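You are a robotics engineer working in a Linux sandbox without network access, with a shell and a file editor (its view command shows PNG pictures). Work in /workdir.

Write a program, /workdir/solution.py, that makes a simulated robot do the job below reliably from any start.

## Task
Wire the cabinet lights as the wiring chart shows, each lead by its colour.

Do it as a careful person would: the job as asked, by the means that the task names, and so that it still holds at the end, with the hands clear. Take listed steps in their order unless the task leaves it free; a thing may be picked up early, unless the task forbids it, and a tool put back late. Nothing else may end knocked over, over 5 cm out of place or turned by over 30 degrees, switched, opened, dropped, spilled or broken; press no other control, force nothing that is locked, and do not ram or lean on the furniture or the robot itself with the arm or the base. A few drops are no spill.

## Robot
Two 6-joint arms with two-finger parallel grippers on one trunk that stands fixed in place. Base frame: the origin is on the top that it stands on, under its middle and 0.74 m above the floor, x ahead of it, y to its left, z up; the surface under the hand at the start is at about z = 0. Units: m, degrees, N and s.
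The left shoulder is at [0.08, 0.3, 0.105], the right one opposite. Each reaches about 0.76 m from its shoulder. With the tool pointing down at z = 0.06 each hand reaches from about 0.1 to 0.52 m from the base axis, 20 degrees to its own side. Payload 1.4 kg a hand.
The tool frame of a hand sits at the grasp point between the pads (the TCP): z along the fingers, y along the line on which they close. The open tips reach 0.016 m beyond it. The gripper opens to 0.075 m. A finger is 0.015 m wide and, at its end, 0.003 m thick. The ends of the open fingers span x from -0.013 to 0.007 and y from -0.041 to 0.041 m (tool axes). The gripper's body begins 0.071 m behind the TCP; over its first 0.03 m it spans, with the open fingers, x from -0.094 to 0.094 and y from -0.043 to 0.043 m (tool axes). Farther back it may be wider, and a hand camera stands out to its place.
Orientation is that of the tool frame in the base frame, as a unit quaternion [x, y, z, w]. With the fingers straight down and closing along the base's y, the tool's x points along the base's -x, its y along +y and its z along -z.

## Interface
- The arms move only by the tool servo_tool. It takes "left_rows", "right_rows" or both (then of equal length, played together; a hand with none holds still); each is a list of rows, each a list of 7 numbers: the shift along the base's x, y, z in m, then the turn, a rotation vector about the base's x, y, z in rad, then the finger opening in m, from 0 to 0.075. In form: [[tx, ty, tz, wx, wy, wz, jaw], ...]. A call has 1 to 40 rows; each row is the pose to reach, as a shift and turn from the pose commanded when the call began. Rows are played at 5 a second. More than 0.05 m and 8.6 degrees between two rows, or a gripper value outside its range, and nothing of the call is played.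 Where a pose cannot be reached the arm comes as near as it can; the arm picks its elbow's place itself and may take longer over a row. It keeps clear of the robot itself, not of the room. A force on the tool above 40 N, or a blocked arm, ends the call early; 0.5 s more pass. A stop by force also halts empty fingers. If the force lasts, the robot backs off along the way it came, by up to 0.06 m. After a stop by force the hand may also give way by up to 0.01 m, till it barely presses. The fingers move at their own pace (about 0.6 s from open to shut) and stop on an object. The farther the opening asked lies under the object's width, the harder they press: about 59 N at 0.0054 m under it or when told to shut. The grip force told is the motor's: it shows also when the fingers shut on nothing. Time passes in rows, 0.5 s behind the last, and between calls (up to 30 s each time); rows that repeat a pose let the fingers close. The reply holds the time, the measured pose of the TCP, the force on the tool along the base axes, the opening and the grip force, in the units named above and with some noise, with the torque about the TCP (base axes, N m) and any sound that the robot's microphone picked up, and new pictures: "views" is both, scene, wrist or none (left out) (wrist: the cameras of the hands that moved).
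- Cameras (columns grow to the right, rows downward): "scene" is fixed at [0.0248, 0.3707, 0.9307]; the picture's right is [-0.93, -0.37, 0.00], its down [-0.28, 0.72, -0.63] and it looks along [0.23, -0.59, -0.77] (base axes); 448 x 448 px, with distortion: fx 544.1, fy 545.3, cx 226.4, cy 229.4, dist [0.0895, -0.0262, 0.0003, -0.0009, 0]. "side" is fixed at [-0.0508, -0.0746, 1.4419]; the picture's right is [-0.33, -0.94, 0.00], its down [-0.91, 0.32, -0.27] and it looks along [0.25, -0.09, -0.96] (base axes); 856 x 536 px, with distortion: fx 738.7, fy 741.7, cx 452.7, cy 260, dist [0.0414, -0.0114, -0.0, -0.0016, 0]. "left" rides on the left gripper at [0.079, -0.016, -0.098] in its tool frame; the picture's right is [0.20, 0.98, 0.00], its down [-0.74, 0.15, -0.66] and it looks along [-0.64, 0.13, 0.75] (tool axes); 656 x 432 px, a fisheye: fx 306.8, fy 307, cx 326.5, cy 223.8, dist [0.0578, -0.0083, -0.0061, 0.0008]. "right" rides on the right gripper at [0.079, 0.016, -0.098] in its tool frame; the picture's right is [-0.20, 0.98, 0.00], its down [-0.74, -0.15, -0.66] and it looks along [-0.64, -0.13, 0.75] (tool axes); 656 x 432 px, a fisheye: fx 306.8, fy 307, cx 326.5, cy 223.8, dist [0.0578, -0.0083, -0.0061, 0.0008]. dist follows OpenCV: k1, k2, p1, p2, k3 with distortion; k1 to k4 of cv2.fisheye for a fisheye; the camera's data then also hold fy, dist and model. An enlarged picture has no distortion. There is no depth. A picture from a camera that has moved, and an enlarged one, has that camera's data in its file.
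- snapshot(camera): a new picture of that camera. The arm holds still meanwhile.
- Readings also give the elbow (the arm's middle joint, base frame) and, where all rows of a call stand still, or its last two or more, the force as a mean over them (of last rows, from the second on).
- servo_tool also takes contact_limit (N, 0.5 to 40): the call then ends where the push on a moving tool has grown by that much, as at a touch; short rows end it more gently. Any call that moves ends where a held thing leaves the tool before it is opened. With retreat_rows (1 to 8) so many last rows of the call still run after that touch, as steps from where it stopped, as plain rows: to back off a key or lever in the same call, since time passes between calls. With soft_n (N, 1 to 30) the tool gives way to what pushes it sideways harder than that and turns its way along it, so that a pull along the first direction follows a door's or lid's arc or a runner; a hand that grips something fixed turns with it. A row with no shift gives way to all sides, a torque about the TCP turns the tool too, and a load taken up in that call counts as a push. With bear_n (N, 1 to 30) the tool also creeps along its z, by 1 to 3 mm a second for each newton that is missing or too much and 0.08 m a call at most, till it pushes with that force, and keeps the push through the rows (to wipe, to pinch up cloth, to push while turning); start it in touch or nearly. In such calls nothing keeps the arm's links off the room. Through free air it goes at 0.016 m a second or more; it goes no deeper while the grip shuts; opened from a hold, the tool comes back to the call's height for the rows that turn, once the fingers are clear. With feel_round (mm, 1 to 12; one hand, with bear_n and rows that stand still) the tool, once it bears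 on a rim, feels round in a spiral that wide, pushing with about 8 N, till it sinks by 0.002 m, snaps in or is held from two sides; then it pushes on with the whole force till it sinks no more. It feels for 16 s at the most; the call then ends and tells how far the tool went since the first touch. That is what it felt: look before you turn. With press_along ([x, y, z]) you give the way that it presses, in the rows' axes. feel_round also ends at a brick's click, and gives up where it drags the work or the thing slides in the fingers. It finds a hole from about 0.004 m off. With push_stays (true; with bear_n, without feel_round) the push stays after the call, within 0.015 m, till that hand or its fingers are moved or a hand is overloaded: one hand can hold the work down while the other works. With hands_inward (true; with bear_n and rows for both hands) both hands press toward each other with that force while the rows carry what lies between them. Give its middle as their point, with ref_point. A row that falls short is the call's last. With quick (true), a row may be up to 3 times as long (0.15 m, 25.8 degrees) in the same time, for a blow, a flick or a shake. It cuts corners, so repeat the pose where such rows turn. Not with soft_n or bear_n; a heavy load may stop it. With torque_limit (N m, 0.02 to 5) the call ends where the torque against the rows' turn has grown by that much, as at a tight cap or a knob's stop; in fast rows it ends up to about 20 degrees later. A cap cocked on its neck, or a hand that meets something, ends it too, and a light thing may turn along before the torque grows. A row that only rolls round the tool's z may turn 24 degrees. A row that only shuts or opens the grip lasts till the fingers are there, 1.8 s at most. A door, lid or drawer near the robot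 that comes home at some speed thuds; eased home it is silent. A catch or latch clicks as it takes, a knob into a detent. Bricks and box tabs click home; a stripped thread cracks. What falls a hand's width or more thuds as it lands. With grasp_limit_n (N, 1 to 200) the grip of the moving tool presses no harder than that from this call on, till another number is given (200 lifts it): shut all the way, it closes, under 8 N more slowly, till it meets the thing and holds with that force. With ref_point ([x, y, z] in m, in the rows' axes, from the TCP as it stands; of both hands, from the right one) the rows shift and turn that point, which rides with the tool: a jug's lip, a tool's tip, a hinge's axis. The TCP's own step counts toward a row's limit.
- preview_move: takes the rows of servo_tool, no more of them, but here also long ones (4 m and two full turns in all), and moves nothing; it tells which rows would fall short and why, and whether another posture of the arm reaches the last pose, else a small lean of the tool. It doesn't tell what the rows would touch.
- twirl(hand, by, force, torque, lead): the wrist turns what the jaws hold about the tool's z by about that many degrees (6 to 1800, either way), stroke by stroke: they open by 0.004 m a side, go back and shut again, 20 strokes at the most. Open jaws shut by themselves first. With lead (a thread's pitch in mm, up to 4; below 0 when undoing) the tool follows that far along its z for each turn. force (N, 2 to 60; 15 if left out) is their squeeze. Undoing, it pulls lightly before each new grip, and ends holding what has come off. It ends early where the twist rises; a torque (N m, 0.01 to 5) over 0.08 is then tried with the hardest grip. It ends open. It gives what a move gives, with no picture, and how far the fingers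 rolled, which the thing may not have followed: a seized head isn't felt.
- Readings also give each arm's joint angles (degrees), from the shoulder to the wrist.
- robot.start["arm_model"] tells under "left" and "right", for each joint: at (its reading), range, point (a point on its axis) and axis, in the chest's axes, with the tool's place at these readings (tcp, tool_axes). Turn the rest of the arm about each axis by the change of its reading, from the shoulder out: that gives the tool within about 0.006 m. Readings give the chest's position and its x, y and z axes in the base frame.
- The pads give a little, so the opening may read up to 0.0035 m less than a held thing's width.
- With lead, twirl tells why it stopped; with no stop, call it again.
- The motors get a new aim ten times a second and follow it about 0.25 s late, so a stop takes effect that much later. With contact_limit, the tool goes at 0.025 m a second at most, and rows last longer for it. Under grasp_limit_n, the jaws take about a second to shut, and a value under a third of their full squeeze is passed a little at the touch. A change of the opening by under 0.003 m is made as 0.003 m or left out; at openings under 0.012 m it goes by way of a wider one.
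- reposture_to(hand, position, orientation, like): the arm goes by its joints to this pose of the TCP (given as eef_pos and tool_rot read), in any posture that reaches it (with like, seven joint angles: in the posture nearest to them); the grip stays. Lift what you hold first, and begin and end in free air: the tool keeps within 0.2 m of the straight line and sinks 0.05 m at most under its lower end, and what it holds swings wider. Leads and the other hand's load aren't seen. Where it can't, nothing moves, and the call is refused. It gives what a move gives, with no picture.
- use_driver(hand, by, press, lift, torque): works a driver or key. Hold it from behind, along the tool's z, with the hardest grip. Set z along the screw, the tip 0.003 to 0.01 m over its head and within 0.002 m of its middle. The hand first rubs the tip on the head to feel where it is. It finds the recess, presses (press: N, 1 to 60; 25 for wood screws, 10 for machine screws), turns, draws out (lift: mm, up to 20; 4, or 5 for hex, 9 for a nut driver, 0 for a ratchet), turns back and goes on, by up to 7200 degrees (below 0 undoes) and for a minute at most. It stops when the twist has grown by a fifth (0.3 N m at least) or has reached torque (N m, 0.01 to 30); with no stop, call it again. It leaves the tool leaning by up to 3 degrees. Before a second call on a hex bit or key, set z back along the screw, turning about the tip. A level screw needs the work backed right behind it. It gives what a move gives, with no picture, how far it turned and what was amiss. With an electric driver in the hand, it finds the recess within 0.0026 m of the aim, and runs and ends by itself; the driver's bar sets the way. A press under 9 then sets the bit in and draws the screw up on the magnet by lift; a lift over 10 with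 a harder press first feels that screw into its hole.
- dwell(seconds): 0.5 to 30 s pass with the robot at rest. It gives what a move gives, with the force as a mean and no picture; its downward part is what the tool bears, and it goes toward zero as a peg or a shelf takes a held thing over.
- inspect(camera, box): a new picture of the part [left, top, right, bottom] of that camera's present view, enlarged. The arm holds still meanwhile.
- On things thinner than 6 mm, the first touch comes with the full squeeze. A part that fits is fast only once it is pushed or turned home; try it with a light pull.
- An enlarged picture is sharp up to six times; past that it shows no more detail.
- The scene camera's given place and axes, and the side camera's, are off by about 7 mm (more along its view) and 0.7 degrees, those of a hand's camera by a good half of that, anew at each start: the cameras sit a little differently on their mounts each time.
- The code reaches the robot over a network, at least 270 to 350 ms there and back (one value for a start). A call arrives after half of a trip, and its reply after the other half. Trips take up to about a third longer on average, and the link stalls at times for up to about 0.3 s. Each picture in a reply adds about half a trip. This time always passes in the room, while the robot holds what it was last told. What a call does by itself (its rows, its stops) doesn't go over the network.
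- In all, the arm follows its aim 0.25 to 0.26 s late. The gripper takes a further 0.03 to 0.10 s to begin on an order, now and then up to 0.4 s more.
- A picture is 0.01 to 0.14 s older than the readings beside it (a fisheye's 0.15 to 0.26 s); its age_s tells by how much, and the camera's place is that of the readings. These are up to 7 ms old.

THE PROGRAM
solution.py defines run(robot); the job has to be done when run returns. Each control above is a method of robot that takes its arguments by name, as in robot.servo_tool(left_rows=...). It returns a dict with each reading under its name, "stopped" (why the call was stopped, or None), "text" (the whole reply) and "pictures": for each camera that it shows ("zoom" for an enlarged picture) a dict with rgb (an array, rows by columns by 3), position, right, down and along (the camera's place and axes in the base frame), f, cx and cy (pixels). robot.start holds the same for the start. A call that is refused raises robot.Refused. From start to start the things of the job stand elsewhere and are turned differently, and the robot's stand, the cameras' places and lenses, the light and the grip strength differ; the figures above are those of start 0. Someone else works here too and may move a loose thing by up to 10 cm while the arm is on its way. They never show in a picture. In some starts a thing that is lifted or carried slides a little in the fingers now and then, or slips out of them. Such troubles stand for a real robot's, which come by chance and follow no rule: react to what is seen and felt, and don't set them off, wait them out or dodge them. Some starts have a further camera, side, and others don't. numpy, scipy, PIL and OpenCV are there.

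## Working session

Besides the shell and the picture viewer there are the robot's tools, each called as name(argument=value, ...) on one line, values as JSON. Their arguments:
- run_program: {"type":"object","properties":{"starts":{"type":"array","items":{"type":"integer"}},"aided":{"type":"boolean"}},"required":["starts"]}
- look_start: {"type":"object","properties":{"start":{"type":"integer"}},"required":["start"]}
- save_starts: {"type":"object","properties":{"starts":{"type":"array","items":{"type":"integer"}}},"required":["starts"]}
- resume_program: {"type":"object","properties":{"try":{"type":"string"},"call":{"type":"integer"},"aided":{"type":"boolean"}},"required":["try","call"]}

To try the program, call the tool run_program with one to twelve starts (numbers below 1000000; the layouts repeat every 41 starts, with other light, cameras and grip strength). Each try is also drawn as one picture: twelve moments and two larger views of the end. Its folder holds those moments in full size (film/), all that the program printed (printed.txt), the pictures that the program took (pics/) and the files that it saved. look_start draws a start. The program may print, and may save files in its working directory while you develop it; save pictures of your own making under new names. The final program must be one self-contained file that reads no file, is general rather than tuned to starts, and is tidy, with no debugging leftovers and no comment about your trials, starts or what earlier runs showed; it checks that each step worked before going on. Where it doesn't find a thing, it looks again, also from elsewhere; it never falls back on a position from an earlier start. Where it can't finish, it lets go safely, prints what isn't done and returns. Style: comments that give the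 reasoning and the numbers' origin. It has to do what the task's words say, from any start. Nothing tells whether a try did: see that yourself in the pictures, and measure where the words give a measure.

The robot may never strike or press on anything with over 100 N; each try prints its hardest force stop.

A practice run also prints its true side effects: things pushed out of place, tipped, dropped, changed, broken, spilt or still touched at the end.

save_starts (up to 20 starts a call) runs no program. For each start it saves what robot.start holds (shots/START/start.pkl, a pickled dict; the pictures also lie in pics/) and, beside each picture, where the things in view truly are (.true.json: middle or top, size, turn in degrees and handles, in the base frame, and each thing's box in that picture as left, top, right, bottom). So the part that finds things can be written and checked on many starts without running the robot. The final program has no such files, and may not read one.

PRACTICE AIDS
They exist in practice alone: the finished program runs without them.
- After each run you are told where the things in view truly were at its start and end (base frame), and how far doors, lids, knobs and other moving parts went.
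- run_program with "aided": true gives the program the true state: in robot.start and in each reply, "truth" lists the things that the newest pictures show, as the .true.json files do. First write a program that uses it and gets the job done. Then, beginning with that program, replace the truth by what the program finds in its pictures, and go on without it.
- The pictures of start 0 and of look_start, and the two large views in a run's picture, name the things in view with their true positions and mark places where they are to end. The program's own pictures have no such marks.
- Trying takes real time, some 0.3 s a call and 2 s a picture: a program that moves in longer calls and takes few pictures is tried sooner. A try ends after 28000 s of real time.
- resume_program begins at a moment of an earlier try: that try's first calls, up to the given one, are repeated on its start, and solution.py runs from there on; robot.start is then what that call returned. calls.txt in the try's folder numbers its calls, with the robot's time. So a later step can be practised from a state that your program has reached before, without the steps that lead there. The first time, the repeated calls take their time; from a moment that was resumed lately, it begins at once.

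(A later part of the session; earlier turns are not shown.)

```bash
cd /workdir && cat parts/p4*.py parts/p5*.py
```

```text
# ---------------------------------------------------------------------------
# The plugs
# ---------------------------------------------------------------------------
# A plug's frame: the origin is the middle of the body's front face, x runs out along the barrel.

COLOURS = ("black", "grey", "red", "white")
PLUG_RADIUS, BODY_LENGTH, BARREL_LENGTH, CABLE_RADIUS = 6 * MM, 26 * MM, 10 * MM, 2.5 * MM
LEAD_LENGTH = 0.33
NEAR_PLUG = 11  # frames of a trace that take in the plug and the 2 cm of cable that stay level when it is lifted
PLUG_TIP, PLUG_MIDDLE, PLUG_NECK = X * BARREL_LENGTH, -X * BODY_LENGTH / 2, -X * 40 * MM


def lathe(profile):
    """Points on the rings of a turned solid; the profile lists x and radius in mm."""
    angles = np.arange(32) * np.pi / 16
    return np.array([(x, r * np.cos(a), r * np.sin(a)) for x, r in profile for a in angles]) * MM


class PlugModel:
    """The outline of a plug of one colour against the mat, or with no colour against whatever lies behind it."""

    BODY = lathe([(0.2, 5.2), (-0.2, 5.8), (-1, 6.1), (-25.4, 6.1), (-26.2, 5.8), (-26.6, 5.2)])
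    SLEEVE = lathe([(-26.6, 4.1), (-36, 2.9)])
    BARREL = lathe([(0, 2.75), (8.6, 2.75), (9.6, 2.3), (10, 1.6)])
    CABLE = lathe([(-35, 2.6), (-50, 4.5)])  # where it may be: it only hides
    # Every plug is less blue than the mat; black and white ones differ in lightness too.
    CONTRAST = {"black": (0.7, 0.7), "grey": (0.0, 3.0), "red": (0.0, 0.7), "white": (-0.7, 1.2)}

    def __init__(self, colour):
        self.contrast = self.CONTRAST.get(colour)

    def outline(self, picture):
        parts = self.BODY, self.SLEEVE, self.BARREL, self.CABLE
        pixels = [picture.project(part).astype(np.float32) for part in parts]
        hulls = [cv2.convexHull(part, returnPoints=False)[:, 0] for part in pixels]
        points, along, out = [], [], []
        for k in (0, 1):
            corners = parts[k][hulls[k]]
            corners = np.r_[corners, corners[:1]]
            way = np.r_[0, np.cumsum(np.linalg.norm(np.diff(picture.project(corners), axis=0), axis=1))]
            marks = np.linspace(0, way[-1], 90 if k == 0 else 40, endpoint=False)
            before, here, after = (np.stack([np.interp(marks + d, way[:-1], corners[:-1, i], period=way[-1])
                                             for i in range(3)], -1) for d in (-way[-1] / 200, 0, way[-1] / 200))
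            free = picture.sees(picture.project(here))
            for other in set(range(4)) - {k}:
                hull = pixels[other][hulls[other]]
                free &= [cv2.pointPolygonTest(hull, pixel.tolist(), True) < -1 for pixel in picture.project(here)]
            side = unit(np.cross(after - before, here - picture.pose.t))
            points.append(here[free])
            along.append(unit(after - before)[free])
            out.append((side * np.sign(dot(side, here - parts[k].mean(0)))[:, None])[free])
        points, along, out = map(np.concatenate, (points, along, out))
        if self.contrast:
            return points, along, out, np.tile(self.contrast, (len(points), 1))
        outside, inside = (picture.project(points + offset * MM * out) for offset in (1.5, -1.5))
        rise = np.stack([sample(image, outside) - sample(image, inside) for image in (picture.light, picture.blue)], -1)
        return points, along, out, unit(rise * [1, 2]) * [1, 2]


PLUG_THERE = 0.28  # the outline agrees by 0.35 to 1 with a plug, and by less than 0.15 with bare mat


def fit_plug(colour, pictures, plug, spread, pivot=PLUG_MIDDLE):
    """A plug's pose, refined within this spread (shift and turn in its own axes), and the outline's agreement."""
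    camera = pictures[0].pose
    start = plug.inverse() @ camera
    step, _, agreement = fit_outline(PlugModel(colour), pictures, start, pivot, np.diag(np.square(spread)))
    for picture in pictures:
        picture.pose = camera
    return camera @ start.moved(step, pivot).inverse(), agreement


def ramp(values, low, high):
    return np.clip((values - low) / (high - low), 0, 1)


def zone(xs, ys):
    """A grid of points on the table, from millimetres."""
    return np.array([(x, y, 0) for x in xs for y in ys]) * MM


class TableView:
    """A picture laid flat on the table before the rail, a millimetre a cell, and sorted by colour."""

    RANGE = 320  # cells from the camera's foot
    # Strips along a plug, counted from the middle of its body: on it, and just clear of it.
    BODY, BESIDE = zone(range(-10, 11, 4), (3.2, 4.2)), zone(range(-14, 15, 4), (10,))
    SLEEVE, CABLE, NECK = zone((-22, -19, -16), (-2, 0, 2)), zone(range(-41, -26, 3), (0,)), zone((-31, -27, -23), (6,))

    def __init__(self, picture):
        self.eye = eye = picture.pose.t
        self.corner = np.round(eye[:2] / MM) - self.RANGE
        cells = np.moveaxis(np.indices((2 * self.RANGE,) * 2), 0, -1)
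        places = np.dstack([(cells + self.corner) * MM, np.full(cells.shape[:2], PLUG_RADIUS)])
        pixels = picture.project(places).astype(np.float32)
        light, blue, usable = (cv2.remap(image, pixels, None, cv2.INTER_LINEAR)
                               for image in (picture.light, picture.blue, picture.usable))
        ground = eye + (places - eye) * eye[2] / (eye[2] - PLUG_RADIUS)
        on_board = ground[..., 0] > 0
        steep = np.linalg.norm(places - eye, axis=-1) < 2.1 * eye[2]  # flatter views smear a plug too much
        seen = (usable > 0) & ~on_board & steep
        self.seen = seen.astype(np.float32)

        # The mat's own look, which light and shade change from place to place, is a wide
        # mean over what is most like it.
        mat = seen & (blue > (np.percentile(blue[seen], 70) if seen.any() else 0) - 0.15)
        for _ in range(3):
            share = cv2.blur(mat.astype(np.float32), (51, 51)) + 0.02
            mat_light, mat_blue = ((cv2.blur(image * mat, (51, 51)) + 0.02 * (image * mat).sum() / max(mat.sum(), 1))
                                   / share for image in (light, blue))
            lighter, greyer = light - mat_light, mat_blue - blue
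            mat = seen & (np.abs(lighter) < 0.25) & (greyer < 0.07)

        # Against the mat, in logarithms: black is 0.9 darker, white 0.55 lighter, grey as light as the
        # mat; these three are 0.1 to 0.3 less blue, and red 1.2. The limits lie about half way.
        red = ramp(greyer, 0.45, 0.8)
        black, white = ramp(-lighter, 0.4, 0.7) * (1 - red), ramp(lighter, 0.15, 0.35) * (1 - red)
        fringes = cv2.dilate(np.maximum(red, np.maximum(black, white)), np.ones((3, 3)))
        tint = 1.3 * cv2.GaussianBlur(red * self.seen, (0, 0), 2.2)  # the cameras smear red onto the mat beside it
        grey = ramp(greyer - tint, 0.04, 0.12) * (1 - fringes)
        self.maps = {name: (layer * self.seen).astype(np.float32)
                     for name, layer in zip(COLOURS, (black, grey, red, white))}
        self.covered = np.max(list(self.maps.values()), 0)
        self.plugs = {colour: self.find_plugs(colour) for colour in COLOURS}

    def read(self, layer, points):
        return sample(layer, (points[..., :2] / MM - self.corner)[..., ::-1])

    def shows(self, plug):
        """Whether the view takes in all of a plug that lies there, and the mat round it."""
        return self.read(self.seen, plug(zone((-45, -20, 0), (-12, 12)))).min() > 0.5

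    def slant(self, point):
        """How flat the line of sight to a point on the table is: 1 from straight above, 2 at 60 degrees."""
        return np.linalg.norm(point - self.eye) / self.eye[2]

    def beside(self, frame, radius, reach):
        """The covered share of the strips on both sides of a round thing that lies along a frame's x."""
        sight = frame.inverse()(self.eye)
        edge = radius * np.hypot(1, sight[1] / sight[2]) + 3.5 * MM  # seen aslant it is wider, and blurred
        ys = np.linspace(edge, max(reach, edge + 3 * MM), 4) / MM
        points = frame(zone(range(-12, 13, 2), np.r_[ys, -ys]))
        seen = self.read(self.seen, points).mean()
        return self.read(self.covered, points).mean() / max(seen, 0.01), seen

    def match(self, layer, wide, middles, headings):
        """How much like a plug the layer is at each of these places and headings: 1 at best."""
        view = np.r_[middles.mean(0), PLUG_RADIUS] - self.eye
        axis = np.c_[np.cos(headings), np.sin(headings), 0 * headings]
        across = unit(np.cross(axis, view))
        across = across - view * across[:, 2:] / view[2]  # a round thing seen aslant lies wider on the table

        def mean(image, strip):
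            offsets = strip[:, :1] * axis[:, None, :2] + strip[:, 1:2] * across[:, None, :2]
            return self.read(image, middles[:, None, None] + offsets).mean(-1)

        def sides(image, strip):
            return np.array([mean(image, strip * [1, side, 1]) for side in (-1, 1)])

        tail, head = mean(wide, self.CABLE), mean(wide, -self.CABLE)
        unseen = 1 - sides(self.seen, self.BESIDE).min(0)
        return (0.7 * sides(layer, self.BODY).min(0) + 0.2 * tail - 0.3 * head - 0.2 * unseen
                + 0.1 * (mean(layer, self.SLEEVE) - mean(layer, -self.SLEEVE))
                - 0.4 * sides(layer, self.BESIDE).max(0) - 0.3 * sides(layer, self.NECK).mean(0))

    def find_plugs(self, colour):
        """The loose plugs of a colour, best first."""
        layer = self.maps[colour]
        wide = cv2.dilate(layer, np.ones((3, 3)))  # a cable may bend away a little
        thick = cv2.GaussianBlur(layer, (0, 0), 4.5)
        grid, found = zone(range(-3, 4), range(-3, 4))[:, :2], []
        for _ in range(10):
            cell = np.array(np.unravel_index(thick.argmax(), thick.shape))
            if thick[tuple(cell)] < 0.5:
                break
            cv2.circle(thick, cell[::-1].tolist(), 18, 0, -1)
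            middle, heading = (cell + self.corner) * MM, 0.0
            for gap, turns in ((2.0, np.arange(0, 360, 12)), (0.7, np.arange(-9, 10, 3))):
                middles, headings = middle + gap * grid, heading + turns * DEG
                scores = self.match(layer, wide, middles, headings)
                i, j = np.unravel_index(scores.argmax(), scores.shape)
                middle, heading = middles[i], headings[j]
            plug = lying(middle, heading)
            if scores[i, j] > 0.45 and plug(PLUG_TIP)[0] < 6 * MM:  # one that seems to reach into the board is in a socket
                found.append(Sighting(colour, float(scores[i, j]), plug, self))
        return distinct(sorted(found, key=lambda sighting: -sighting.score))

    def trace(self, colour, plug):
        """Frames on the table along a plug and its cable, 5 mm apart, with x toward the plug's tip."""
        frames = [at_height(plug, 0).shifted(-back * MM * plug.R[:, 0]) for back in range(3, 39, 5)]
        point, heading = frames[-1].t, heading_of(plug)
        turns, ahead = np.arange(-24, 25, 4) * DEG, np.arange(2.5, 21, 2.5)[:, None, None] * MM
        for _ in range(28):
            ways = -np.c_[np.cos(heading + turns), np.sin(heading + turns), 0 * turns]
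            along = self.read(self.maps[colour], point + ahead * ways)
            scores = np.maximum(along[:4].mean(0), 0.8 * along[4:].mean(0)) - 0.2 * np.abs(turns)  # on past a crossing
            if scores.max() < 0.3:
                break
            point, heading = point + 5 * MM * ways[scores.argmax()], heading + turns[scores.argmax()]
            frames.append(Pose(point, rot(Z * heading)))
        return frames

    def crossings(self, colour, frames):
        """Where other leads lie over a traced one, as (the frame's index, their colour).

        Such a lead leaves a gap in this one's colour. On the plug and just behind it, one that
        shows on both sides counts as well: there a miss costs more than a false alarm.
        """
        found = []
        for k, frame in enumerate(frames):
            def patch(xs, ys):
                return frame(zone(xs, ys)).reshape(len(xs), len(ys), 3)

            line, edge = patch(range(-2, 3), (-1.5, 0, 1.5)), np.interp(k, (4, 7), (10, 6.5))
            gap = (self.read(self.maps[colour], line).max(1) < 0.4) & (self.read(self.seen, line).min() > 0.5)
            for other in COLOURS:
                sides = [self.read(self.maps[other], patch(range(-8, 9), side * (edge + np.arange(3)))).mean(1).max() > 0.5
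                         for side in (-1, 1)]
                beside = any(sides) or (colour, other) == ("red", "grey")  # which is lost in the red's smear
                if other != colour and (gap.any() and beside or k <= NEAR_PLUG and all(sides)):
                    found.append((k, other))
        return found


Sighting = namedtuple("Sighting", "colour score pose view")


def lying(middle, heading):
    """The pose of a plug on the table."""
    R = rot(Z * heading)
    return Pose(np.r_[middle[:2], PLUG_RADIUS] - R @ PLUG_MIDDLE, R)


def at_height(pose, height):
    return Pose([*pose.t[:2], height], pose.R)


def overlap(plug, other):
    """Whether two plugs would lie in each other."""
    line = np.outer(np.linspace(-30 * MM, 0, 7), X)
    return np.linalg.norm(plug(line)[:, None] - other(line), axis=-1).min() < 8 * MM


def distinct(sightings):
    """The first sighting of each plug."""
    return [one for k, one in enumerate(sightings) if not any(overlap(one.pose, other.pose) for other in sightings[:k])]


# ---------------------------------------------------------------------------
# The chart
# ---------------------------------------------------------------------------
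# It leans behind the middle of the rail and shows the units in their order, at a little under
# half their size. From each drawn socket a lead hangs straight down for 9 cm, in its colour.

CHART_LEADS = np.array([0.215, 0, 0.107])  # about the middle of those straight parts
CHART_UP = rot(Y * 32 * DEG) @ Z


def read_chart(picture):
    """The colour of the lead at each socket, or None if the picture does not show them all."""
    ys = np.arange(-300, 301)
    pixels = picture.project(CHART_LEADS + (ys[:, None, None] * Y + np.arange(-22, 19)[:, None] * CHART_UP) * MM)
    seen = picture.sees(pixels)
    light, blue = ((sample(image, pixels) * seen).sum(1) / (seen.sum(1) + 1e-6) for image in (picture.light, picture.blue))
    clear = minimum_filter1d(seen.sum(1), 23) >= 8
    # A lead is 7 mm wide; 11 mm to either side of its middle there is bare paper.
    lighter, redder = (clear * (uniform_filter1d(line, 3) - (np.roll(line, 11) + np.roll(line, -11)) / 2)
                       for line in (light, -blue))
    flat = np.abs(np.roll(light, 11) - np.roll(light, -11)) < 0.15
    stripes = np.maximum(np.tanh((-lighter - 0.2) / 0.5), np.tanh(lighter / 0.15)) * flat
    # The chart's place is known to a few centimetres only: try shifts, scales and perspectives.
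    drawn = np.array(list(SOCKETS.values()))
    shift, scale, bend = (axis.reshape(-1, 1) for axis in np.meshgrid(
        np.arange(-70, 71), np.arange(0.42, 0.55, 0.003), np.arange(-14, 15, 2)))
    places = np.round(shift + scale * drawn + bend * (drawn / 375) ** 2).astype(int) - ys[0]
    best = places[stripes[places].sum(1).argmax()]
    wiring = {}
    for socket, place in zip(SOCKETS, best):
        # Against the paper, in logarithms: red is 0.7 redder, black 1.2 darker, grey 0.5 darker, white 0.1 lighter.
        wiring[socket] = ("red" if redder[place] > 0.4 else "black" if lighter[place] < -0.75 else
                          "grey" if lighter[place] < -0.27 else "white" if lighter[place] > 0.02 else None)
    print("  chart", np.round(lighter[best], 2), np.round(redder[best], 2), best + ys[0])  #D
    return wiring if all(list(wiring.values()).count(colour) == 2 for colour in COLOURS) else None
```

```bash
cd /workdir && cat parts/p6*.py parts/p7*.py
```

```text
# ---------------------------------------------------------------------------
# Moving and looking
# ---------------------------------------------------------------------------

class Setback(Exception):
    """A step that did not work. The job lets go, takes stock and goes on."""


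def joint_turns(jacobian, step):
    """The joint turns that make a small step of the tool."""
    weight = np.array([1, 1, 1, 0.2, 0.2, 0.2])
    jacobian = weight[:, None] * jacobian
    return np.linalg.solve(jacobian.T @ jacobian + 1e-6 * np.eye(6), jacobian.T @ (weight * step))


class Arm:
    """One arm. Poses given to it and by it are true ones in the rail's frame."""

    # Each joint is a spring with friction. The stiffness (N m/rad) is the read torque over the
    # joint's lag; the slack is a little less than the lag that it keeps at the end of a free move.
    STIFFNESS = np.array([240, 240, 240, 20, 10, 10])
    SLACK = np.array([0.05, 0.23, 0.2, 0.5, 0.42, 0.47]) * DEG

    def __init__(self, robot, calibration, hand):
        self.robot, self.calibration, self.hand = robot, calibration, hand
        self.chain = calibration.chains[hand]
        self.note(robot.start)
        self.aim = self.read  # the pose last commanded, from which rows count
        self.jaw = self.opening
        self.play = np.zeros(6)  # what the last look showed beyond the calibration
        self.heard = ""

    def call(self, control, **arguments):
        try:
            reply = getattr(self.robot, control)(**arguments)
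        except self.robot.Refused as refusal:
            raise Setback(f"the robot refused a step: {refusal}") from refusal
        self.heard += f" {reply.get('heard', '')}"
        extra = [l for l in reply["text"].split("\n") if not l.startswith(("time", "left", "right", "chest", "stops so"))]  #D
        if extra and (control == "servo_tool" or reply.get("heard")): print("  text", self.robot.n, " | ".join(extra)[:200])  #D
        return reply

    def note(self, reply):
        self.read = read_pose(reply, self.hand)
        self.angles = np.array(reply[self.hand + "_joint angles"])[Chain.JOINTS] * DEG
        self.opening = reply[self.hand + "_grip_width"]
        self.force = np.linalg.norm(reply[self.hand + "_wrist_force"])

    def pose(self):
        return self.calibration.true_pose(self.hand, self.read, self.angles)[0].moved(self.play)

    def shoulder(self):
        return self.calibration.rail().inverse()(self.chain.points[0])

    def reaches(self, *targets, spare=4 * DEG):
        """Whether the poses are in reach, with every joint that far from its stops."""
        angles = None
        for target in targets:
            _, angles, reached = self.calibration.reading_for(self.hand, target, angles)
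            if not reached or min((angles - self.chain.low).min(), (self.chain.high - angles).min()) < spare:
                return False
        return True

    def stays_clear(self, *targets):
        """Whether the robot would go through these poses: it also knows where it is in its own way."""
        goals = [self.calibration.reading_for(self.hand, target)[0] for target in targets]
        rows = [[*map(float, self.aim.step_to(goal)), self.jaw] for goal in goals]
        text = self.call("preview_move", **{self.hand + "_rows": rows})["text"]
        if "every row is in reach" not in text: print("  preview", self.robot.n, text[:160].replace("\n", " "))  #D
        return "every row is in reach" in text

    def play_rows(self, steps):
        """Plays steps (shift and turn from the commanded pose, base frame) as rows."""
        reply = self.call("servo_tool", **{self.hand + "_rows": [[*map(float, step), self.jaw] for step in steps]})
        self.note(reply)
        self.aim = self.read if reply["stopped"] else self.aim.moved(steps[-1])
        if reply["stopped"]:
            raise Setback(f"the {self.hand} arm was stopped: {reply['stopped']}")

    def lag(self):
        """How far each joint is behind its command."""
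        return joint_turns(self.chain.forward(self.angles)[2], self.read.step_to(self.aim))

    def mend_aim(self, lag):
        """The commanded pose is never told, and counting steps drifts; but in free air it is within the slack."""
        self.aim = self.read.moved(self.chain.forward(self.angles)[2] @ np.clip(lag, -self.SLACK, self.SLACK))

    def move(self, *targets, pace=0.035):
        """Goes through the poses in free air, on straight lines; pace is m a row."""
        goals, angles = [], self.angles
        for target in targets:
            goal, angles, _ = self.calibration.reading_for(self.hand, target, angles)
            goals.append(goal)
        self.play = np.zeros(6)
        for _ in range(2):
            poses = self.path(goals, pace)
            while poses:
                steps = [self.aim.step_to(pose) for pose in poses[:40]]
                far = [i for i, step in enumerate(steps) if np.linalg.norm(step[3:]) > 2.5]  # no half turn in one call
                steps = steps[:far[0]] if far else steps
                self.play_rows(steps)
                poses = poses[len(steps):]
            goals, miss = goals[-1:], self.read.step_to(goals[-1])
            there = np.linalg.norm(miss[:3]) < 7 * MM and np.linalg.norm(miss[3:]) < 3 * DEG  # twice the slack
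            if not there: print("  missed", self.robot.n, mm(miss[:3]), dg(miss[3:]), self.force)  #D
            if not there and self.force > 8:  # more than friction: a lead has caught, and must not be pulled
                self.play_rows(np.outer(np.linspace(0.1, 1, 10), self.aim.step_to(self.read)))
                break
            self.mend_aim(self.lag())
            if there:
                return
        raise Setback(f"the {self.hand} arm did not get there")

    def path(self, goals, pace):
        """Readings along the way to these readings, easing into and out of each leg."""
        poses, last = [], self.aim
        for goal in goals:
            # The heading turns the way that the wrist allows: never past the robot's own shoulder.
            before, after = self.facing(last), self.facing(goal)
            tilt = rotvec(rot(Z * (before - after)) @ goal.R @ last.R.T)
            turn = abs(after - before) + np.linalg.norm(tilt)
            rows = int(np.ceil(1.25 * max(np.linalg.norm(goal.t - last.t) / pace, turn / (6 * DEG)) + 0.5))
            for share in np.arange(1, rows + 1) / rows:
                share -= 0.25 * np.sin(2 * np.pi * share) / (2 * np.pi)
                R = rot(Z * (after - before) * share) @ rot(tilt * share) @ last.R
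                poses.append(Pose(last.t + share * (goal.t - last.t), R))
            last = goal
        return poses + [last] * 2  # rows at rest, so that a picture taken next is not of the way there

    def facing(self, read):
        """A reading's heading, within half a turn of the way from the shoulder to it."""
        outward = np.arctan2(*(read.t - self.chain.points[0])[1::-1])
        return outward + wrap(heading_of(read) - outward)

    def guide(self, *targets, push=np.zeros(3), point=np.zeros(3), rows=2):
        """Goes through near poses while pushing (N) with a point of the tool.

        Each joint is told to go past its goal by its slack and by what it will yield under the
        push. Pushing by a plain shift would instead bend the soft wrist back and tilt the hand.
        """
        rail, here, steps = self.calibration.rail().R, self.pose(), [np.zeros(6)]
        tool, _, jacobian = self.chain.forward(self.angles)
        load = jacobian.T @ np.r_[rail @ push, np.cross(tool.R @ point, rail @ push)]
        last = np.zeros(6)
        for target in targets:
            step = (here.step_to(target).reshape(2, 3) @ rail.T).ravel()
            turns = joint_turns(jacobian, step)
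            beyond = np.clip(3 * (turns - last), -self.SLACK, self.SLACK) + load / self.STIFFNESS
            begin, end = steps[-1], self.aim.step_to(self.read.moved(step + jacobian @ beyond))
            count = int(max(rows, np.linalg.norm((end - begin)[:3]) / 0.01, np.linalg.norm((end - begin)[3:]) / 0.07))
            steps += [begin + (end - begin) * (i + 1) / count for i in range(count)]
            last = turns
        self.play_rows(steps[1:] + steps[-1:] * 2)

    def nudge(self, shift, point):
        """Shifts a point of the tool a little, slowly, by the three stiff joints alone."""
        tool, _, jacobian = self.chain.forward(self.angles)
        motion = jacobian[:3, :3] + np.cross(jacobian[3:, :3].T, tool.R @ point).T
        turns = np.r_[np.linalg.solve(motion, self.calibration.rail().R @ shift), 0, 0, 0]
        before, lag = self.read, self.lag()
        step = jacobian @ (turns + np.clip(lag + 4 * turns, -self.SLACK, self.SLACK) - lag)
        rows = 1 + int(np.linalg.norm(shift) / (1.5 * MM))
        self.play_rows([step * min(row / rows, 1) for row in range(1, rows + 3)])
        # A joint that has turned stands at the far end of its slack.
        turned = joint_turns(jacobian, before.step_to(self.read)) * (turns != 0)
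        self.mend_aim(np.where(np.abs(turned) > 0.12 * DEG, np.sign(turned), self.lag()))

    def glide(self, target, point, way, halts, within):
        """Brings a point of the tool along way to where it is at the near target; gives what is left.

        A joint that turns back has to cross its slack blindly. So the point only ever goes on, from
        halt to halt (mm short of the target), and what is amiss to the sides is mended on the way.
        """
        for halt in halts:
            left = target(point) - self.pose()(point)
            print("  glide", self.robot.n, mm(left))  #D
            if np.all(np.abs(left) < np.multiply(within, MM)):
                return left
            self.nudge(left - way * min(halt * MM, left @ way - 0.2 * MM), point)
        print("  glide end", self.robot.n, mm(target(point) - self.pose()(point)))  #D
        return target(point) - self.pose()(point)

    def set_jaw(self, opening):
        self.jaw = opening
        self.play_rows([np.zeros(6)])

    def take(self, about=None, size=None):
        """A new picture: the whole view, or size pixels of it round a point in the tool's frame, enlarged."""
        if about is None:
            picture = Picture(self.call("snapshot", camera=self.hand)["pictures"][self.hand])
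        else:
            wide = Picture(self.robot.start["pictures"][self.hand])
            wide.pose = self.calibration.mount(self.hand)
            limit = np.array(wide.rgb.shape[1::-1]) - size / 2
            middle = np.clip(wide.project(about), size / 2, limit)
            box = [int(round(v)) for v in (*(middle - size / 2), *(middle + size / 2))]
            picture = Picture(self.call("inspect", camera=self.hand, box=box)["pictures"]["zoom"])
        self.read = picture.pose @ self.calibration.mounts[self.hand].inverse()
        picture.n = self.robot.n  #D
        return picture

    def sight(self, pictures, play):
        """Places pictures from this pose by the rail in them. Gives what the calibration can learn from, or None."""
        calibration = self.calibration
        tool, effect = calibration.true_pose(self.hand, self.read, self.angles)
        camera = tool @ calibration.mount(self.hand)
        part = calibration.part[self.hand].start + 12
        margin = 0.015 + 12 * np.sqrt(calibration.spread[part + 1, part + 1])  # wider while the mount is unsure
        for picture in pictures:
            picture.pose = camera
            blank_out_hand(picture, tool, self.opening, margin)
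        prior = effect @ calibration.spread @ effect.T + np.diag(play ** 2)
        step, posterior, agreement = fit_outline(RAIL, pictures, camera, tool.t, prior)
        # True fits agree with 0.65 to 0.95 of the outline; fits on the wrong edges stay under 0.45.
        seen = agreement > 0.5 and step @ np.linalg.solve(prior, step) < 60
        if not seen: print("  UNSEEN", self.robot.n, self.hand, round(agreement, 2), round(step @ np.linalg.solve(prior, step), 1))  #D
        for picture in pictures:
            picture.pose = camera.moved(step, tool.t) if seen else camera
        return (effect, prior, step, posterior) if seen else None

    def locate(self, *pictures):
        """Places pictures from this pose by the rail in them, and learns from it. True if the rail was seen."""
        lesson = self.sight(pictures, self.calibration.PLAY)
        self.play = np.zeros(6)
        if lesson:
            self.calibration.learn(*lesson)
            self.play = self.pose().step_to(pictures[0].pose @ self.calibration.mount(self.hand).inverse())
        return bool(lesson)

    def pose_under_load(self):
        """The true pose, from a picture: under a push the links bend by 0.3 mm a newton, which no reading shows."""
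        picture = self.take()
        if not self.sight([picture], np.array([3 * MM, 1.5 * MM, 1.5 * MM] + [0.7 * DEG] * 3)):
            raise Setback("the rail is not to be seen")
        return picture.pose @ self.calibration.mount(self.hand).inverse()


# ---------------------------------------------------------------------------
# Grips
# ---------------------------------------------------------------------------

JAWS = 0.028, 0.021  # 8 mm clear on each side of a plug, or 4.5 mm where there is less room
CARRY_HEIGHT = 0.07  # of a plug; the units and the plugs in them end at 0.045
# A leaning hand reaches farther and keeps its broad fingers off the units; an upright one sees the plug better.
LEANS = np.array([22, 30, 16, 36]) * DEG
FINGER_WIDTH, FINGER_SLOPE, GRIP_DEPTH = 13 * MM, 42 * DEG, 5 * MM  # the tips end 1 mm above the mat
CAMERA_PLACE = np.array([0.079, 0, -0.098])
GRIPPER_BODY = np.array([(x, y, z) for x in (-94, 94) for y in (-43, 43) for z in (-71, -101)]) * MM


def plugging_grip(lean):
    """The tool in the plug's frame: as far forward as leaves the fingers 2.5 mm off the unit at the end."""
    rise = (UNIT_TOP - SOCKET_HEIGHT) * MM + GRIP_DEPTH - FINGER_WIDTH * np.sin(lean)
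    corner = -2.5 * MM - FINGER_WIDTH * np.cos(lean) - rise * np.tan(FINGER_SLOPE - lean)
    R = tool_axes(0, lean)
    return Pose(corner * X - GRIP_DEPTH * Z - R @ FINGER_TIP, R)


def pinching_grip(lean, turn):
    """The tool in a frame on the table, facing along its x (turn 0) or against it, with the tips at the mat."""
    R = tool_axes(turn, lean)
    middle = R @ (FINGER_TIP - FINGER_WIDTH / 2 * X)
    return Pose((0.5 * MM + FINGER_WIDTH / 2 * abs(np.sin(lean))) * Z - middle, R)


def centred(grip):
    """The grip that closing fingers make of this one: they push the plug to their middle and square it."""
    R = rot(Z * -np.arctan(np.tan(heading_of(grip)))) @ grip.R
    return Pose(grip(FINGER_TIP) * [1, 0, 1] - R @ FINGER_TIP, R)


def seated(socket, gap=0.0):
    """A plug's pose at a socket, this far out."""
    return Pose(socket_place(socket) - gap * X, np.eye(3))


def over_mat(socket, grip):
    """Where to hold a plug before its socket so that the hand's camera sees all of it against the mat."""
    sight = PLUG_TIP - grip(CAMERA_PLACE)
    return seated(socket, SOCKET_HEIGHT * MM * sight[0] / -sight[2] + 0.025)


def hand_points(opening):
    """Points all over the fingers and the gripper's body, in the tool's frame."""
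    fingers = [(part + Y * opening / 2) * [1, side, 1] for part in FINGER_PARTS for side in (-1, 1)]
    return np.concatenate([filled(part, 9) for part in fingers + [GRIPPER_BODY]])


def on_rail(points, margin):
    """Whether any of the points is that near to the rail, which is taken as one block."""
    x, y, z = points.T
    return np.any((x > -margin) & (np.abs(y) < BOARD_END * MM + margin) & (z < UNIT_TOP * MM + margin))


def under_plug(points, socket):
    """Whether any of the points is in or under a plug in this socket, or the stiff first inch of its cable."""
    x, y, z = (points - socket_place(socket)).T
    return np.any((x > -0.06) & (np.abs(y) < PLUG_RADIUS + 3 * MM) & (z < PLUG_RADIUS + 3 * MM))


PLUG_SHAPE = np.r_[PlugModel.BARREL[::8], PlugModel.BODY[::4], PlugModel.SLEEVE[::4]]
```

```bash
cd /workdir && cat parts/p8*.py
```

```text
# ---------------------------------------------------------------------------
# What is where
# ---------------------------------------------------------------------------

SURE = 0.67  # a plug in plain view scores more than this; crossed cables and shadows less
CLEAN = 0.08  # a cable across the strips beside a plug covers 0.1 to 0.3 of them


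class Bench:
    """The arms, and what their cameras have shown of the sockets and of the table."""

    def __init__(self, robot):
        self.robot = robot
        self.calibration = Calibration(robot.start)
        self.arms = [Arm(robot, self.calibration, hand) for hand in HANDS]
        self.working = list(self.arms)  # the arms that are not parked
        self.unchecked = list(self.arms)  # the arms whose camera has not yet been set by its fingertips
        self.rail_found = False
        self.wiring = None  # socket: colour
        self.filled = set()  # the sockets that were seen to hold their plug
        self.views = []  # of the table, since anything on it was last moved
        self.looked_at = []  # the spots of those views
        self.sightings = []  # of loose plugs; older ones stay until their place is seen again
        self.failures = []  # the sightings with which a step went wrong

    def prepare(self):
        """Finds the rail, looks along it, and reads the chart."""
        if not self.rail_found:
            self.find_rail()
            self.rail_found = True
        for y in (0.33, 0.11, -0.11, -0.33):
            self.look_at((-0.14, y))
        self.read_chart()

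    def find_rail(self):
        """Places the rail by the hands' first pictures, or else by new ones from higher up."""
        for height in (None, 0.2, 0.26):
            pictures = []
            for arm in self.arms:
                if height:
                    arm.move(self.calibration.rail().inverse()
                             @ Pose([0.35, 0.7 * arm.chain.points[0][1], height], tool_axes(0, 10 * DEG)))
                pictures.append(arm.take() if height else Picture(self.robot.start["pictures"][arm.hand]))
                blank_out_hand(pictures[-1], arm.read, arm.opening, 0.04)
            for place in search_rail(pictures)[:3]:
                self.calibration.state[:3] = place
                if any([arm.locate(picture) for arm, picture in zip(self.arms, pictures)]):
                    return
        raise Setback("the rail is not to be found")

    def read_chart(self):
        """Reads the wiring off the chart, from wherever a hand's camera sees it past the fingers."""
        for y, lean in product((0, 0.1, -0.1, 0.2, -0.2), np.array([50, 40, 60]) * DEG):
            R = tool_axes(-np.arctan2(y, 0.43), lean)
            # The fingertips show 32 degrees off the tool's axis; they are to stand over the drawn leads.
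            eye = np.array([CHART_LEADS[0] - 0.43, y, 0.185 + 0.43 / np.tan(lean + 32 * DEG)])
            arm = self.bring(Pose(eye - R @ CAMERA_PLACE, R), eye)
            if arm:
                picture = arm.take()
                picture.pose = arm.pose() @ self.calibration.mount(arm.hand)
                blank_out_hand(picture, arm.pose(), arm.opening, 0.03)
                note(self, "chart", arm, [picture])  #D
                self.wiring = read_chart(picture)
                if self.wiring:
                    return
        raise Setback("the chart is not to be read")

    def park(self, arm):
        side = np.sign(arm.chain.points[0][1])
        rest = Pose([0.3, 0.34 * side, 0.17], tool_axes(10 * DEG * side, 5 * DEG))
        arm.move(self.calibration.rail().inverse() @ rest)

    def use(self, arm):
        """Gets the other arm out of this one's way."""
        for other in self.working:
            if other is not arm:
                self.park(other)
        self.working = [arm]

    def nearest_arms(self, point):
        """The arms by their distance from a point; the one at work is worth 5 cm."""
        return sorted(self.arms, key=lambda arm: np.linalg.norm(arm.shoulder() - point) - 0.05 * (arm in self.working))

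    def bring(self, pose, spot, arms=None):
        """Brings an open hand to a pose for a look, of the arms nearest to a spot; gives that arm, or None."""
        for arm in arms or self.nearest_arms(spot):
            if arm.reaches(pose, spare=2 * DEG):
                self.use(arm)
                if arm.stays_clear(pose):
                    arm.jaw = 0.075
                    arm.move(pose)
                    return arm
        return None

    def hover_over(self, spot):
        """Brings a hand's camera over a spot; gives that arm, or None if neither reaches."""
        spot = np.r_[spot[:2], 0]
        for height, lean, share in ((0.23, 0, 0), (0.23, 0, 0.5), (0.23, 10, 0.5), (0.2, 0, 0.5), (0.2, 10, 1),
                                    (0.2, 20, 1), (0.2, 30, 1), (0.23, -15, 1)):
            for arm in self.nearest_arms(spot):
                R = tool_axes(share * np.arctan2(*(spot - arm.shoulder())[1::-1]), lean * DEG)
                sight = R @ rot(-Y * 18 * DEG) @ Z  # the middle of what the fingers leave free of the picture
                if self.bring(Pose(spot + sight * height / sight[2] - R @ CAMERA_PLACE, R), spot, [arm]):
                    if arm in self.unchecked and self.calibration.learn_fingertips(
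                            arm.hand, arm.take(FINGER_TIP, 220), arm.opening):
                        self.unchecked.remove(arm)
                    return arm
        return None

    def look_at(self, spot):
        """Looks at the table round a spot, unless that has just been done. True if it did."""
        if any(np.linalg.norm(np.subtract(spot[:2], other)) < 0.05 for other in self.looked_at):
            return False
        self.looked_at.append(spot[:2])
        self.sightings = [old for old in self.sightings
                          if old.view in self.views or np.linalg.norm(old.pose.t[:2] - spot[:2]) > 0.05]
        arm = self.hover_over(spot)
        if arm:
            picture = arm.take()
            arm.locate(picture)
            self.add_view(picture)
            note(self, "survey", arm, [picture])  #D
        return bool(arm)

    def add_view(self, picture):
        for socket in self.filled:
            picture.blank_out(seated(socket)(PLUG_SHAPE[::2]), 0.01)
        view = TableView(picture)
        self.views.append(view)
        self.sightings = [old for old in self.sightings if old.view in self.views or not view.shows(old.pose)]
        self.sightings += [new for colour in COLOURS for new in view.plugs[colour]  # the robot's own feet are no plugs
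                           if min(np.linalg.norm((arm.shoulder() - new.pose.t)[:2]) for arm in self.arms) > 0.1]

    def forget_views(self):
        self.views, self.looked_at = [], []

    def sockets_of(self, colour):
        """A lead's sockets, the left one first."""
        return [socket for socket in self.wiring if self.wiring[socket] == colour]

    def open_sockets(self, colour):
        return [socket for socket in self.sockets_of(colour) if socket not in self.filled]

    def slack(self, colour, point, behind):
        """Whether a lead, held this far behind its loose plug, reaches a point without pulling at a plug that is in."""
        return all(np.linalg.norm(point - socket_place(socket)) < LEAD_LENGTH - behind - 0.04
                   for socket in self.filled.intersection(self.sockets_of(colour)))

    @contextmanager
    def attempt(self, sighting, place):
        """Keeps the books on a step that takes a plug to a place on the table, or (None) off it."""
        self.failures.append(sighting)
        yield
        self.failures.pop()
        self.sightings = [one for one in self.sightings if one.colour != sighting.colour or not overlap(one.pose, sighting.pose)]
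        if place:
            self.sightings.append(sighting._replace(pose=place))

    def tries(self, sighting):
        return sum(old.colour == sighting.colour and overlap(old.pose, sighting.pose) for old in self.failures)

    def loose(self, colour, fresh=False):
        """The likeliest sightings of a lead's loose plugs, as many as there can be."""
        def merit(one):
            return (one.score - 0.1 * self.tries(one) - 0.15 * (one.view not in self.views)
                    - 0.2 * max(one.view.slant(one.pose.t) - 1.3, 0))

        found = [one for one in self.sightings if one.colour == colour and (one.view in self.views or not fresh)]
        return distinct(sorted(found, key=merit, reverse=True))[:len(self.open_sockets(colour))]

    def find(self, colour):
        """A lead's loose plugs, each newly seen from above: looked for where they were, then farther and farther off."""
        wanted, places = len(self.open_sockets(colour)), [socket_place(socket) for socket in self.sockets_of(colour)]
        known = [one.pose.t for one in self.loose(colour)] or places
        spots = [(x, y) for x in (-0.09, -0.19, -0.27) for y in np.arange(-0.54, 0.55, 0.18)]
        spots.sort(key=lambda spot: np.linalg.norm(spot - np.mean(known, 0)[:2]) + 0.5 * abs(spot[0] + 0.13))
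        if wanted == 1:  # it cannot be farther from the plug that is in than the lead is long
            anchor = next(socket_place(socket) for socket in self.sockets_of(colour) if socket in self.filled)
            spots = [spot for spot in spots if np.linalg.norm(spot - anchor[:2]) < LEAD_LENGTH + 0.05]
        searched = 0
        for spot in spots:
            for _ in range(3):
                unclear = [one for one in self.loose(colour) if one.view not in self.views
                           or one.view.slant(one.pose.t) > 1.45 or one.score < SURE]
                if not any(self.look_at(one.pose(PLUG_NECK)) for one in unclear):
                    break
            found = self.loose(colour, fresh=True)
            sure = [one for one in found if one.score > SURE]
            if len(sure) == wanted or (sure and searched >= 2) or (found and searched >= 4):
                break
            searched += self.look_at(spot)
        return self.loose(colour, fresh=True)

    def clutter(self, frame, radius, jaw):
        """How much lies where the fingers would come down on both sides of a frame, in the steepest view of it."""
        for view in sorted(self.views, key=lambda view: view.slant(frame.t)):
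            share, seen = view.beside(frame, radius, jaw / 2 + 5 * MM)
            if seen > 0.7:
                return share
        return 2 * CLEAN

    def bareness(self, points):
        """The share of these places on the table that a present view shows to be bare; unseen ones count half."""
        seen = np.array([view.read(view.seen, points) for view in self.views])
        covered = np.array([view.read(view.covered, points) for view in self.views])
        return 1 - ((covered.sum(0) + 0.005) / (seen.sum(0) + 0.01)).mean(-1)

    def check(self, *sockets):
        """Looks from above at sockets; gives for each how far its plug stands out, or None if it is empty."""
        middle = np.mean([socket_place(socket) for socket in sockets], 0)
        for ahead in (-0.025, 0.0, -0.05):  # the fingers hide what lies more than 4 cm beyond the spot
            arm = self.hover_over(middle + ahead * X)
            if not arm:
                continue
            wide = arm.take()
            close = [arm.take(arm.pose().inverse()(seated(socket)(PLUG_MIDDLE)), 140) for socket in sockets]
            if arm.locate(wide, *close) and all(picture.sees(picture.project(seated(socket)(PlugModel.BODY))).mean() > 0.8
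                                                for socket, picture in zip(sockets, close)):
                break
            print("  check hidden", self.robot.n, sockets, ahead)  #D
        else:
            raise Setback(f"{sockets[0]} is not to be seen")
        gaps = {}
        for socket, picture in zip(sockets, close):
            plug, agreement = fit_plug(None, [picture, wide], seated(socket),
                                       [3 * MM, 0.5 * MM, 0.4 * MM, 1e-4, 2 * DEG, 2 * DEG], PLUG_TIP)
            # The outline agrees by 0.55 to 0.95 where a plug is, and by less than 0.25 where none is.
            gaps[socket] = -plug.t[0] if agreement > 0.35 else None
            (self.filled.discard if gaps[socket] is None else self.filled.add)(socket)
            print("  check", self.robot.n, socket, round(agreement, 2), mm(plug.t - socket_place(socket)), dg(rotvec(plug.R)), held_truth(self, socket))  #D
        note(self, "check", arm, [wide, *close], self.wiring[socket], plug)  #D
        self.add_view(wide)
        return gaps
```

```bash
cd /workdir && sed -n 1,260p parts/p9*.py
```

```text
# ---------------------------------------------------------------------------
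# Handling a plug
# ---------------------------------------------------------------------------

class Hands:
    """The steps with one plug: taking it, carrying it, plugging it in, letting go."""

    def __init__(self, bench):
        self.bench = bench
        self.doubts = 0  # plugs laid down again, one after another, because they did not look right in the hand
        self.robot = bench.robot  #D

    def pick(self, arm, sighting, grip, jaw):
        """Takes a plug off the table by its body; gives the grip as it turned out."""
        colour, plug = sighting.colour, sighting.pose
        arm.jaw = jaw
        arm.move(at_height(plug, CARRY_HEIGHT) @ grip, plug.shifted(0.03 * Z) @ grip)
        picture = arm.take()
        arm.locate(picture)
        near, agreement = fit_plug(colour, [picture], plug, [4 * MM, 3 * MM, 0.2 * MM, 1e-4, 1 * DEG, 6 * DEG])
        print("  hover", picture.n, round(agreement, 2), mm((plug.inverse() @ near).t), dg(plug.step_to(near)[5]))  #D
        note(self.bench, "hover", arm, [picture], colour, near, plug)  #D
        if agreement < PLUG_THERE:
            raise Setback(f"the {colour} plug no longer lies there")
        plug = lying(near(PLUG_MIDDLE), heading_of(near))

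        arm.move(plug.shifted(5 * MM * Z) @ grip, pace=0.012)
        pictures = [arm.take(), arm.take(grip.inverse()(PLUG_MIDDLE), 170)]
        arm.locate(*pictures)
        before = plug  #D
        plug, agreement = fit_plug(colour, pictures[::-1], plug, [2 * MM, 2 * MM, 0.15 * MM, 1e-4, 1 * DEG, 3 * DEG])
        print("  low", pictures[0].n, round(agreement, 2), mm((before.inverse() @ plug).t), dg(before.step_to(plug)[3:]))  #D
        note(self.bench, "low", arm, pictures, colour, plug)  #D
        if agreement < PLUG_THERE:
            raise Setback(f"the {colour} plug is not between the fingers")
        self.grasp(arm, plug @ grip, 0.0095)  # 12 mm, less what the pads give
        return centred(plug.inverse() @ arm.pose())

    def grasp(self, arm, pose, least):
        """Lowers the hand the last few millimetres and shuts it on something at least this thick."""
        self.bench.forget_views()
        left = arm.glide(pose, FINGER_TIP, -Z, (2, 0, 0), (1.3, 1.3, 0.8))
        if np.linalg.norm(left[:2]) > 4.5 * MM or left[2] < -2.2 * MM:  # standing on a cable leaves 3 mm
            raise Setback(f"something is in the {arm.hand} hand's way")
        arm.set_jaw(0.0)
        print("  shut", arm.opening)  #D
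        if not least < arm.opening < 0.0125:
            raise Setback("the fingers did not shut on what they should")

    def lift(self, arm, frame, covered):
        """The poses that raise what was just taken at a frame; from under something it is first drawn out backward."""
        pose = arm.pose()
        if covered:
            drawn = pose.shifted(-0.04 * frame.R[:, 0] + 5 * MM * Z)
            if arm.reaches(drawn, drawn.shifted(0.06 * Z)) and self.has_room(drawn, 0.012):
                return [drawn, drawn.shifted((CARRY_HEIGHT - 11 * MM) * Z)]
        return [pose.shifted((CARRY_HEIGHT - PLUG_RADIUS) * Z)]

    def has_room(self, tool, jaw):
        """Whether the hand can come down to this pose without meeting the rail or a plug in it."""
        points = tool(hand_points(jaw))
        return not (on_rail(points, 1.5 * MM) or any(under_plug(points, socket) for socket in self.bench.filled))

    def pinch(self, arm, colour, hold, grip, jaw):
        """Takes a lead, by its plug or its cable, where the frame hold lies on it."""
        arm.jaw = jaw
        arm.move(hold.shifted(CARRY_HEIGHT * Z) @ grip, hold.shifted(0.035 * Z) @ grip)
        picture = arm.take()
        arm.locate(picture)
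        view, offsets = TableView(picture), np.arange(-9, 10)
        lead = view.read(view.maps[colour], hold(zone(range(-6, 7, 3), offsets))).reshape(5, -1).mean(0)
        note(self.bench, "pinch", arm, [picture], colour, hold)  #D
        print("  pinch", picture.n, round(lead.max(), 2), view.read(view.seen, hold.t[None]))  #D
        if lead.max() < 0.3 and view.read(view.seen, hold.t[None])[0] > 0.5:
            raise Setback(f"the {colour} lead no longer lies there")
        hold = hold.shifted(hold.R[:, 1] * MM * (lead @ offsets) / (lead.sum() + 1))
        arm.move(hold.shifted(4 * MM * Z) @ grip, pace=0.012)
        self.grasp(arm, hold @ grip, 0.0012)  # the cable is 4 mm thick, less what the pads give

    def let_go(self, arm):
        """Opens the fingers and lifts the hand clear."""
        if arm.jaw < JAWS[1]:
            arm.set_jaw(JAWS[1] + 3 * MM)
        pose = arm.pose()
        if pose.t[2] < 0.08:
            arm.move(Pose([pose.t[0] - 0.008, pose.t[1], 0.09], pose.R), pace=0.02)

    def put_down(self, arm):
        """Lays what the hand may hold on the mat before the rail, so that it does not fall, and lets go."""
        pose = arm.pose()
        if arm.jaw == 0 and arm.opening > 1 * MM and pose(FINGER_TIP)[2] > 0.012:
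            clear = pose.shifted(X * min(-0.065 - pose.t[0], 0))
            low = clear.shifted(Z * (7 * MM - clear(FINGER_TIP)[2]))
            arm.move(clear, low, pace=0.015)
        self.let_go(arm)

    def look_in_hand(self, arm, colour, grip, socket):
        """The grip as it is now: a plug can slide and tip between the pads, but not shift or turn across them."""
        picture = arm.take(grip.inverse()(PLUG_MIDDLE), 130)
        tool = arm.pose()
        picture.pose = tool @ self.bench.calibration.mount(arm.hand)
        blank_out_hand(picture, tool, arm.opening + 1 * MM, 0.003)
        plug, agreement = fit_plug(colour, [picture], tool @ grip.inverse(),
                                   [2.5 * MM, 0.4 * MM, 0.5 * MM, 1e-4, 4 * DEG, 0.7 * DEG])
        found, change = plug.inverse() @ tool, grip @ tool.inverse() @ plug
        print("  held", picture.n, round(agreement, 2), mm(change(PLUG_TIP) - PLUG_TIP), mm(change(PLUG_MIDDLE) - PLUG_MIDDLE), dg(rotvec(change.R)))  #D
        note(self.bench, "held", arm, [picture], colour, plug, tool @ grip.inverse())  #D
        # A plug as it was taken agrees by 0.7 or more; one that has tipped by 15 degrees, by 0.55.
        # If it has slid back by more than 2.5 mm, the fingers would meet the unit before it is home.
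        if (agreement > 0.6 and np.linalg.norm(rotvec(change.R)) < 8 * DEG and change(PLUG_MIDDLE)[0] - PLUG_MIDDLE[0] > -3 * MM
                and arm.reaches(seated(socket, -0.01) @ found, spare=0)):
            self.doubts = 0
            return found
        if self.doubts < 2:
            self.doubts += 1
            raise Setback(f"the {colour} plug has moved in the fingers")
        self.doubts = 0  # the third time the picture is the likelier culprit, and a try does no harm
        return grip

    def plug_in(self, arm, sighting, grip, jaw, socket, covered):
        grip = self.pick(arm, sighting, grip, jaw)
        ready = over_mat(socket, grip)
        arm.move(*self.lift(arm, sighting.pose, covered), at_height(ready, CARRY_HEIGHT) @ grip, pace=0.025)
        for rise in np.array([0, -1.2, 1.2]) * MM:
            arm.move(ready @ grip, pace=0.015)
            grip = self.look_in_hand(arm, sighting.colour, grip, socket)
            if self.insert(arm, grip, socket, rise):
                return self.let_go(arm)
        raise Setback(f"the {sighting.colour} plug does not go into {socket}")

    def insert(self, arm, grip, socket, rise):
        """Pushes a held plug into a socket. True if it snapped home; otherwise it is drawn out again."""
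        tip = grip.inverse()(PLUG_TIP)
        line = seated(socket, BARREL_LENGTH).shifted(rise * Z) @ grip  # the hand with the tip at the unit's face
        arm.move(line.shifted(-8 * MM * X), pace=0.015)
        pictures = [arm.take(), arm.take(tip, 220)]
        if not arm.locate(*pictures):
            raise Setback("the rail is not to be seen")
        note(self.bench, "near", arm, pictures, self.bench.wiring[socket], arm.pose() @ grip.inverse())  #D
        # The socket's mouth takes a tip that is up to a millimetre off.
        if np.linalg.norm(arm.glide(line.shifted(-1 * MM * X), tip, X, (3.5, 1.5, 0.7, 0.3, 0), (2, 0.45, 0.45))) > 3.5 * MM:
            raise Setback(f"something is in the {arm.hand} hand's way")
        push = Push(arm, line(tip), tip)
        push.socket, push.bench = socket, self.bench  #D
        try:
            if not push.enters():
                push(5, (3.5, 0), (-3.5, 0), (0, 0))  # rubs the tip across the mouth
                if not push.enters():
                    return push.ease_off(-8 * MM)
            push.home()
        except Setback as setback:
            print(f"A push at {socket} broke off: {setback}.")
        return push.ease_off(None if push.snapped() else -8 * MM)

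    def press_again(self, arm, grip, socket, gap):
        """Takes a plug that stands out of its socket by gap, and pushes it home."""
        plug = seated(socket, gap)
        arm.jaw = JAWS[0]
        arm.move(at_height(plug, CARRY_HEIGHT) @ grip, plug.shifted(5 * MM * Z) @ grip, pace=0.02)
        if not arm.locate(arm.take()):
            raise Setback("the rail is not to be seen")
        self.grasp(arm, plug @ grip, 0.0095)
        push = Push(arm, socket_place(socket), arm.pose().inverse()(plug(PLUG_TIP)))
        push.socket, push.bench = socket, self.bench  #D
        push(8)
        push.home()
        push.ease_off(None)
        self.let_go(arm)


class Push:
    """Pushing a held plug along a socket's axis; mouth is where its tip meets the unit's face."""

    def __init__(self, arm, mouth, tip):
        self.arm, self.tip = arm, tip
        self.line = arm.pose().shifted(mouth - arm.pose()(tip))
        arm.heard = arm.heard.replace("snap", "")

    def __call__(self, force, *offsets):
        """Pushes with this force (N) while the tip goes through offsets to the side and up (mm)."""
        depth = max(self.arm.pose()(self.tip)[0], 0) + 1 * MM
        self.arm.guide(*[self.line.shifted(np.r_[depth, np.multiply(offset, MM)]) for offset in offsets or [(0, 0)]],
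                       push=force * X, point=self.tip)
        print("  push", self.arm.robot.n, force, offsets, mm(self.arm.pose()(self.tip) - socket_place(self.socket)), dg(self.line.step_to(self.arm.pose())[3:]), held_truth(self.bench, self.socket))  #D

    def snapped(self):
        return "snap" in self.arm.heard

    def enters(self):
        """Whether a light push takes the tip in: it then goes 6 mm deep, and otherwise stays on the face."""
        self(5)
        self(11)
        true = self.arm.pose_under_load()(self.tip)
        print("  load", self.arm.robot.n, mm(true - socket_place(self.socket)), mm(true - self.arm.pose()(self.tip)))  #D
        return self.snapped() or true[0] > 3 * MM

    def home(self):
        """It snaps at 15 to 24 N. A plug that the hand holds too high or low binds, and is rocked free."""
        for force, rock in ((16, 0), (20, 0), (23, 0), (22, -1.5), (22, 1.5), (22, -3), (24, -1), (22, 3)):
            if not self.snapped():
                self(force, (0, rock))

    def ease_off(self, depth):
        """Takes the force off with the tip at this depth, or where it is. True if the plug snapped home."""
        if depth is None:  # a plug that is home reads 10 to 12 mm deep, and 4 more while the links are bent
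            depth = min(self.arm.pose()(self.tip)[0] - 4 * MM, 12 * MM)
        self.arm.guide(self.line.shifted(depth * X), rows=4)
        print("  relax", self.arm.robot.n, self.snapped(), mm(self.arm.pose()(self.tip) - socket_place(self.socket)), held_truth(self.bench, self.socket))  #D
        return self.snapped()


# ---------------------------------------------------------------------------
# The job
# ---------------------------------------------------------------------------

class Job:
    """Chooses the next step from what the bench shows, until every plug is in."""

    STEPS = 60  # the job takes about twelve

    def __init__(self, robot):
        self.bench = Bench(robot)
        self.hands = Hands(self.bench)
        self.robot = robot  #D
        self.colour = None  # the lead in hand
        self.setbacks, self.made_way, self.drawn, self.pressed = Counter(), Counter(), Counter(), Counter()

    # -- Which plug next ----------------------------------------------------

    def under_loop(self, plug, colour):
        """Whether a loose plug lies where this lead will hang, or hangs, when it is wired."""
        left, right = (socket_place(socket)[1] for socket in self.bench.sockets_of(colour))
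        x, y, _ = plug(PLUG_MIDDLE)
        return x > -0.175 and right - 0.03 < y < left + 0.03

    def pairs(self, colour, plugs):
        """A lead's loose plugs with their sockets: the left plug goes to the left socket."""
        sockets = self.bench.open_sockets(colour)
        if len(plugs) == 1 and len(sockets) == 2:
            middle = np.mean([socket_place(socket)[1] for socket in sockets])
            return [(plugs[0], sockets[int(plugs[0].pose.t[1] > middle)])]
        return list(zip(sorted(plugs, key=lambda plug: -plug.pose(PLUG_MIDDLE)[1]), sockets))

    def turns(self, colour, plugs):
        """Those pairs that may go next, best first.

        The plug that leads the way goes first: any other way carries one end across the other
        and twists the lead into a loop.
        """
        pairs = self.pairs(colour, plugs)
        if len(pairs) < 2:
            return pairs
        (left, left_socket), (right, right_socket) = pairs
        gaps = socket_place(left_socket)[1] - right.pose.t[1], left.pose.t[1] - socket_place(right_socket)[1]
        order = np.argsort(gaps)[::-1]
        return [pairs[k] for k in order if k == order[0] or gaps[k] > 0.045]

    def in_the_way(self, colour):
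```

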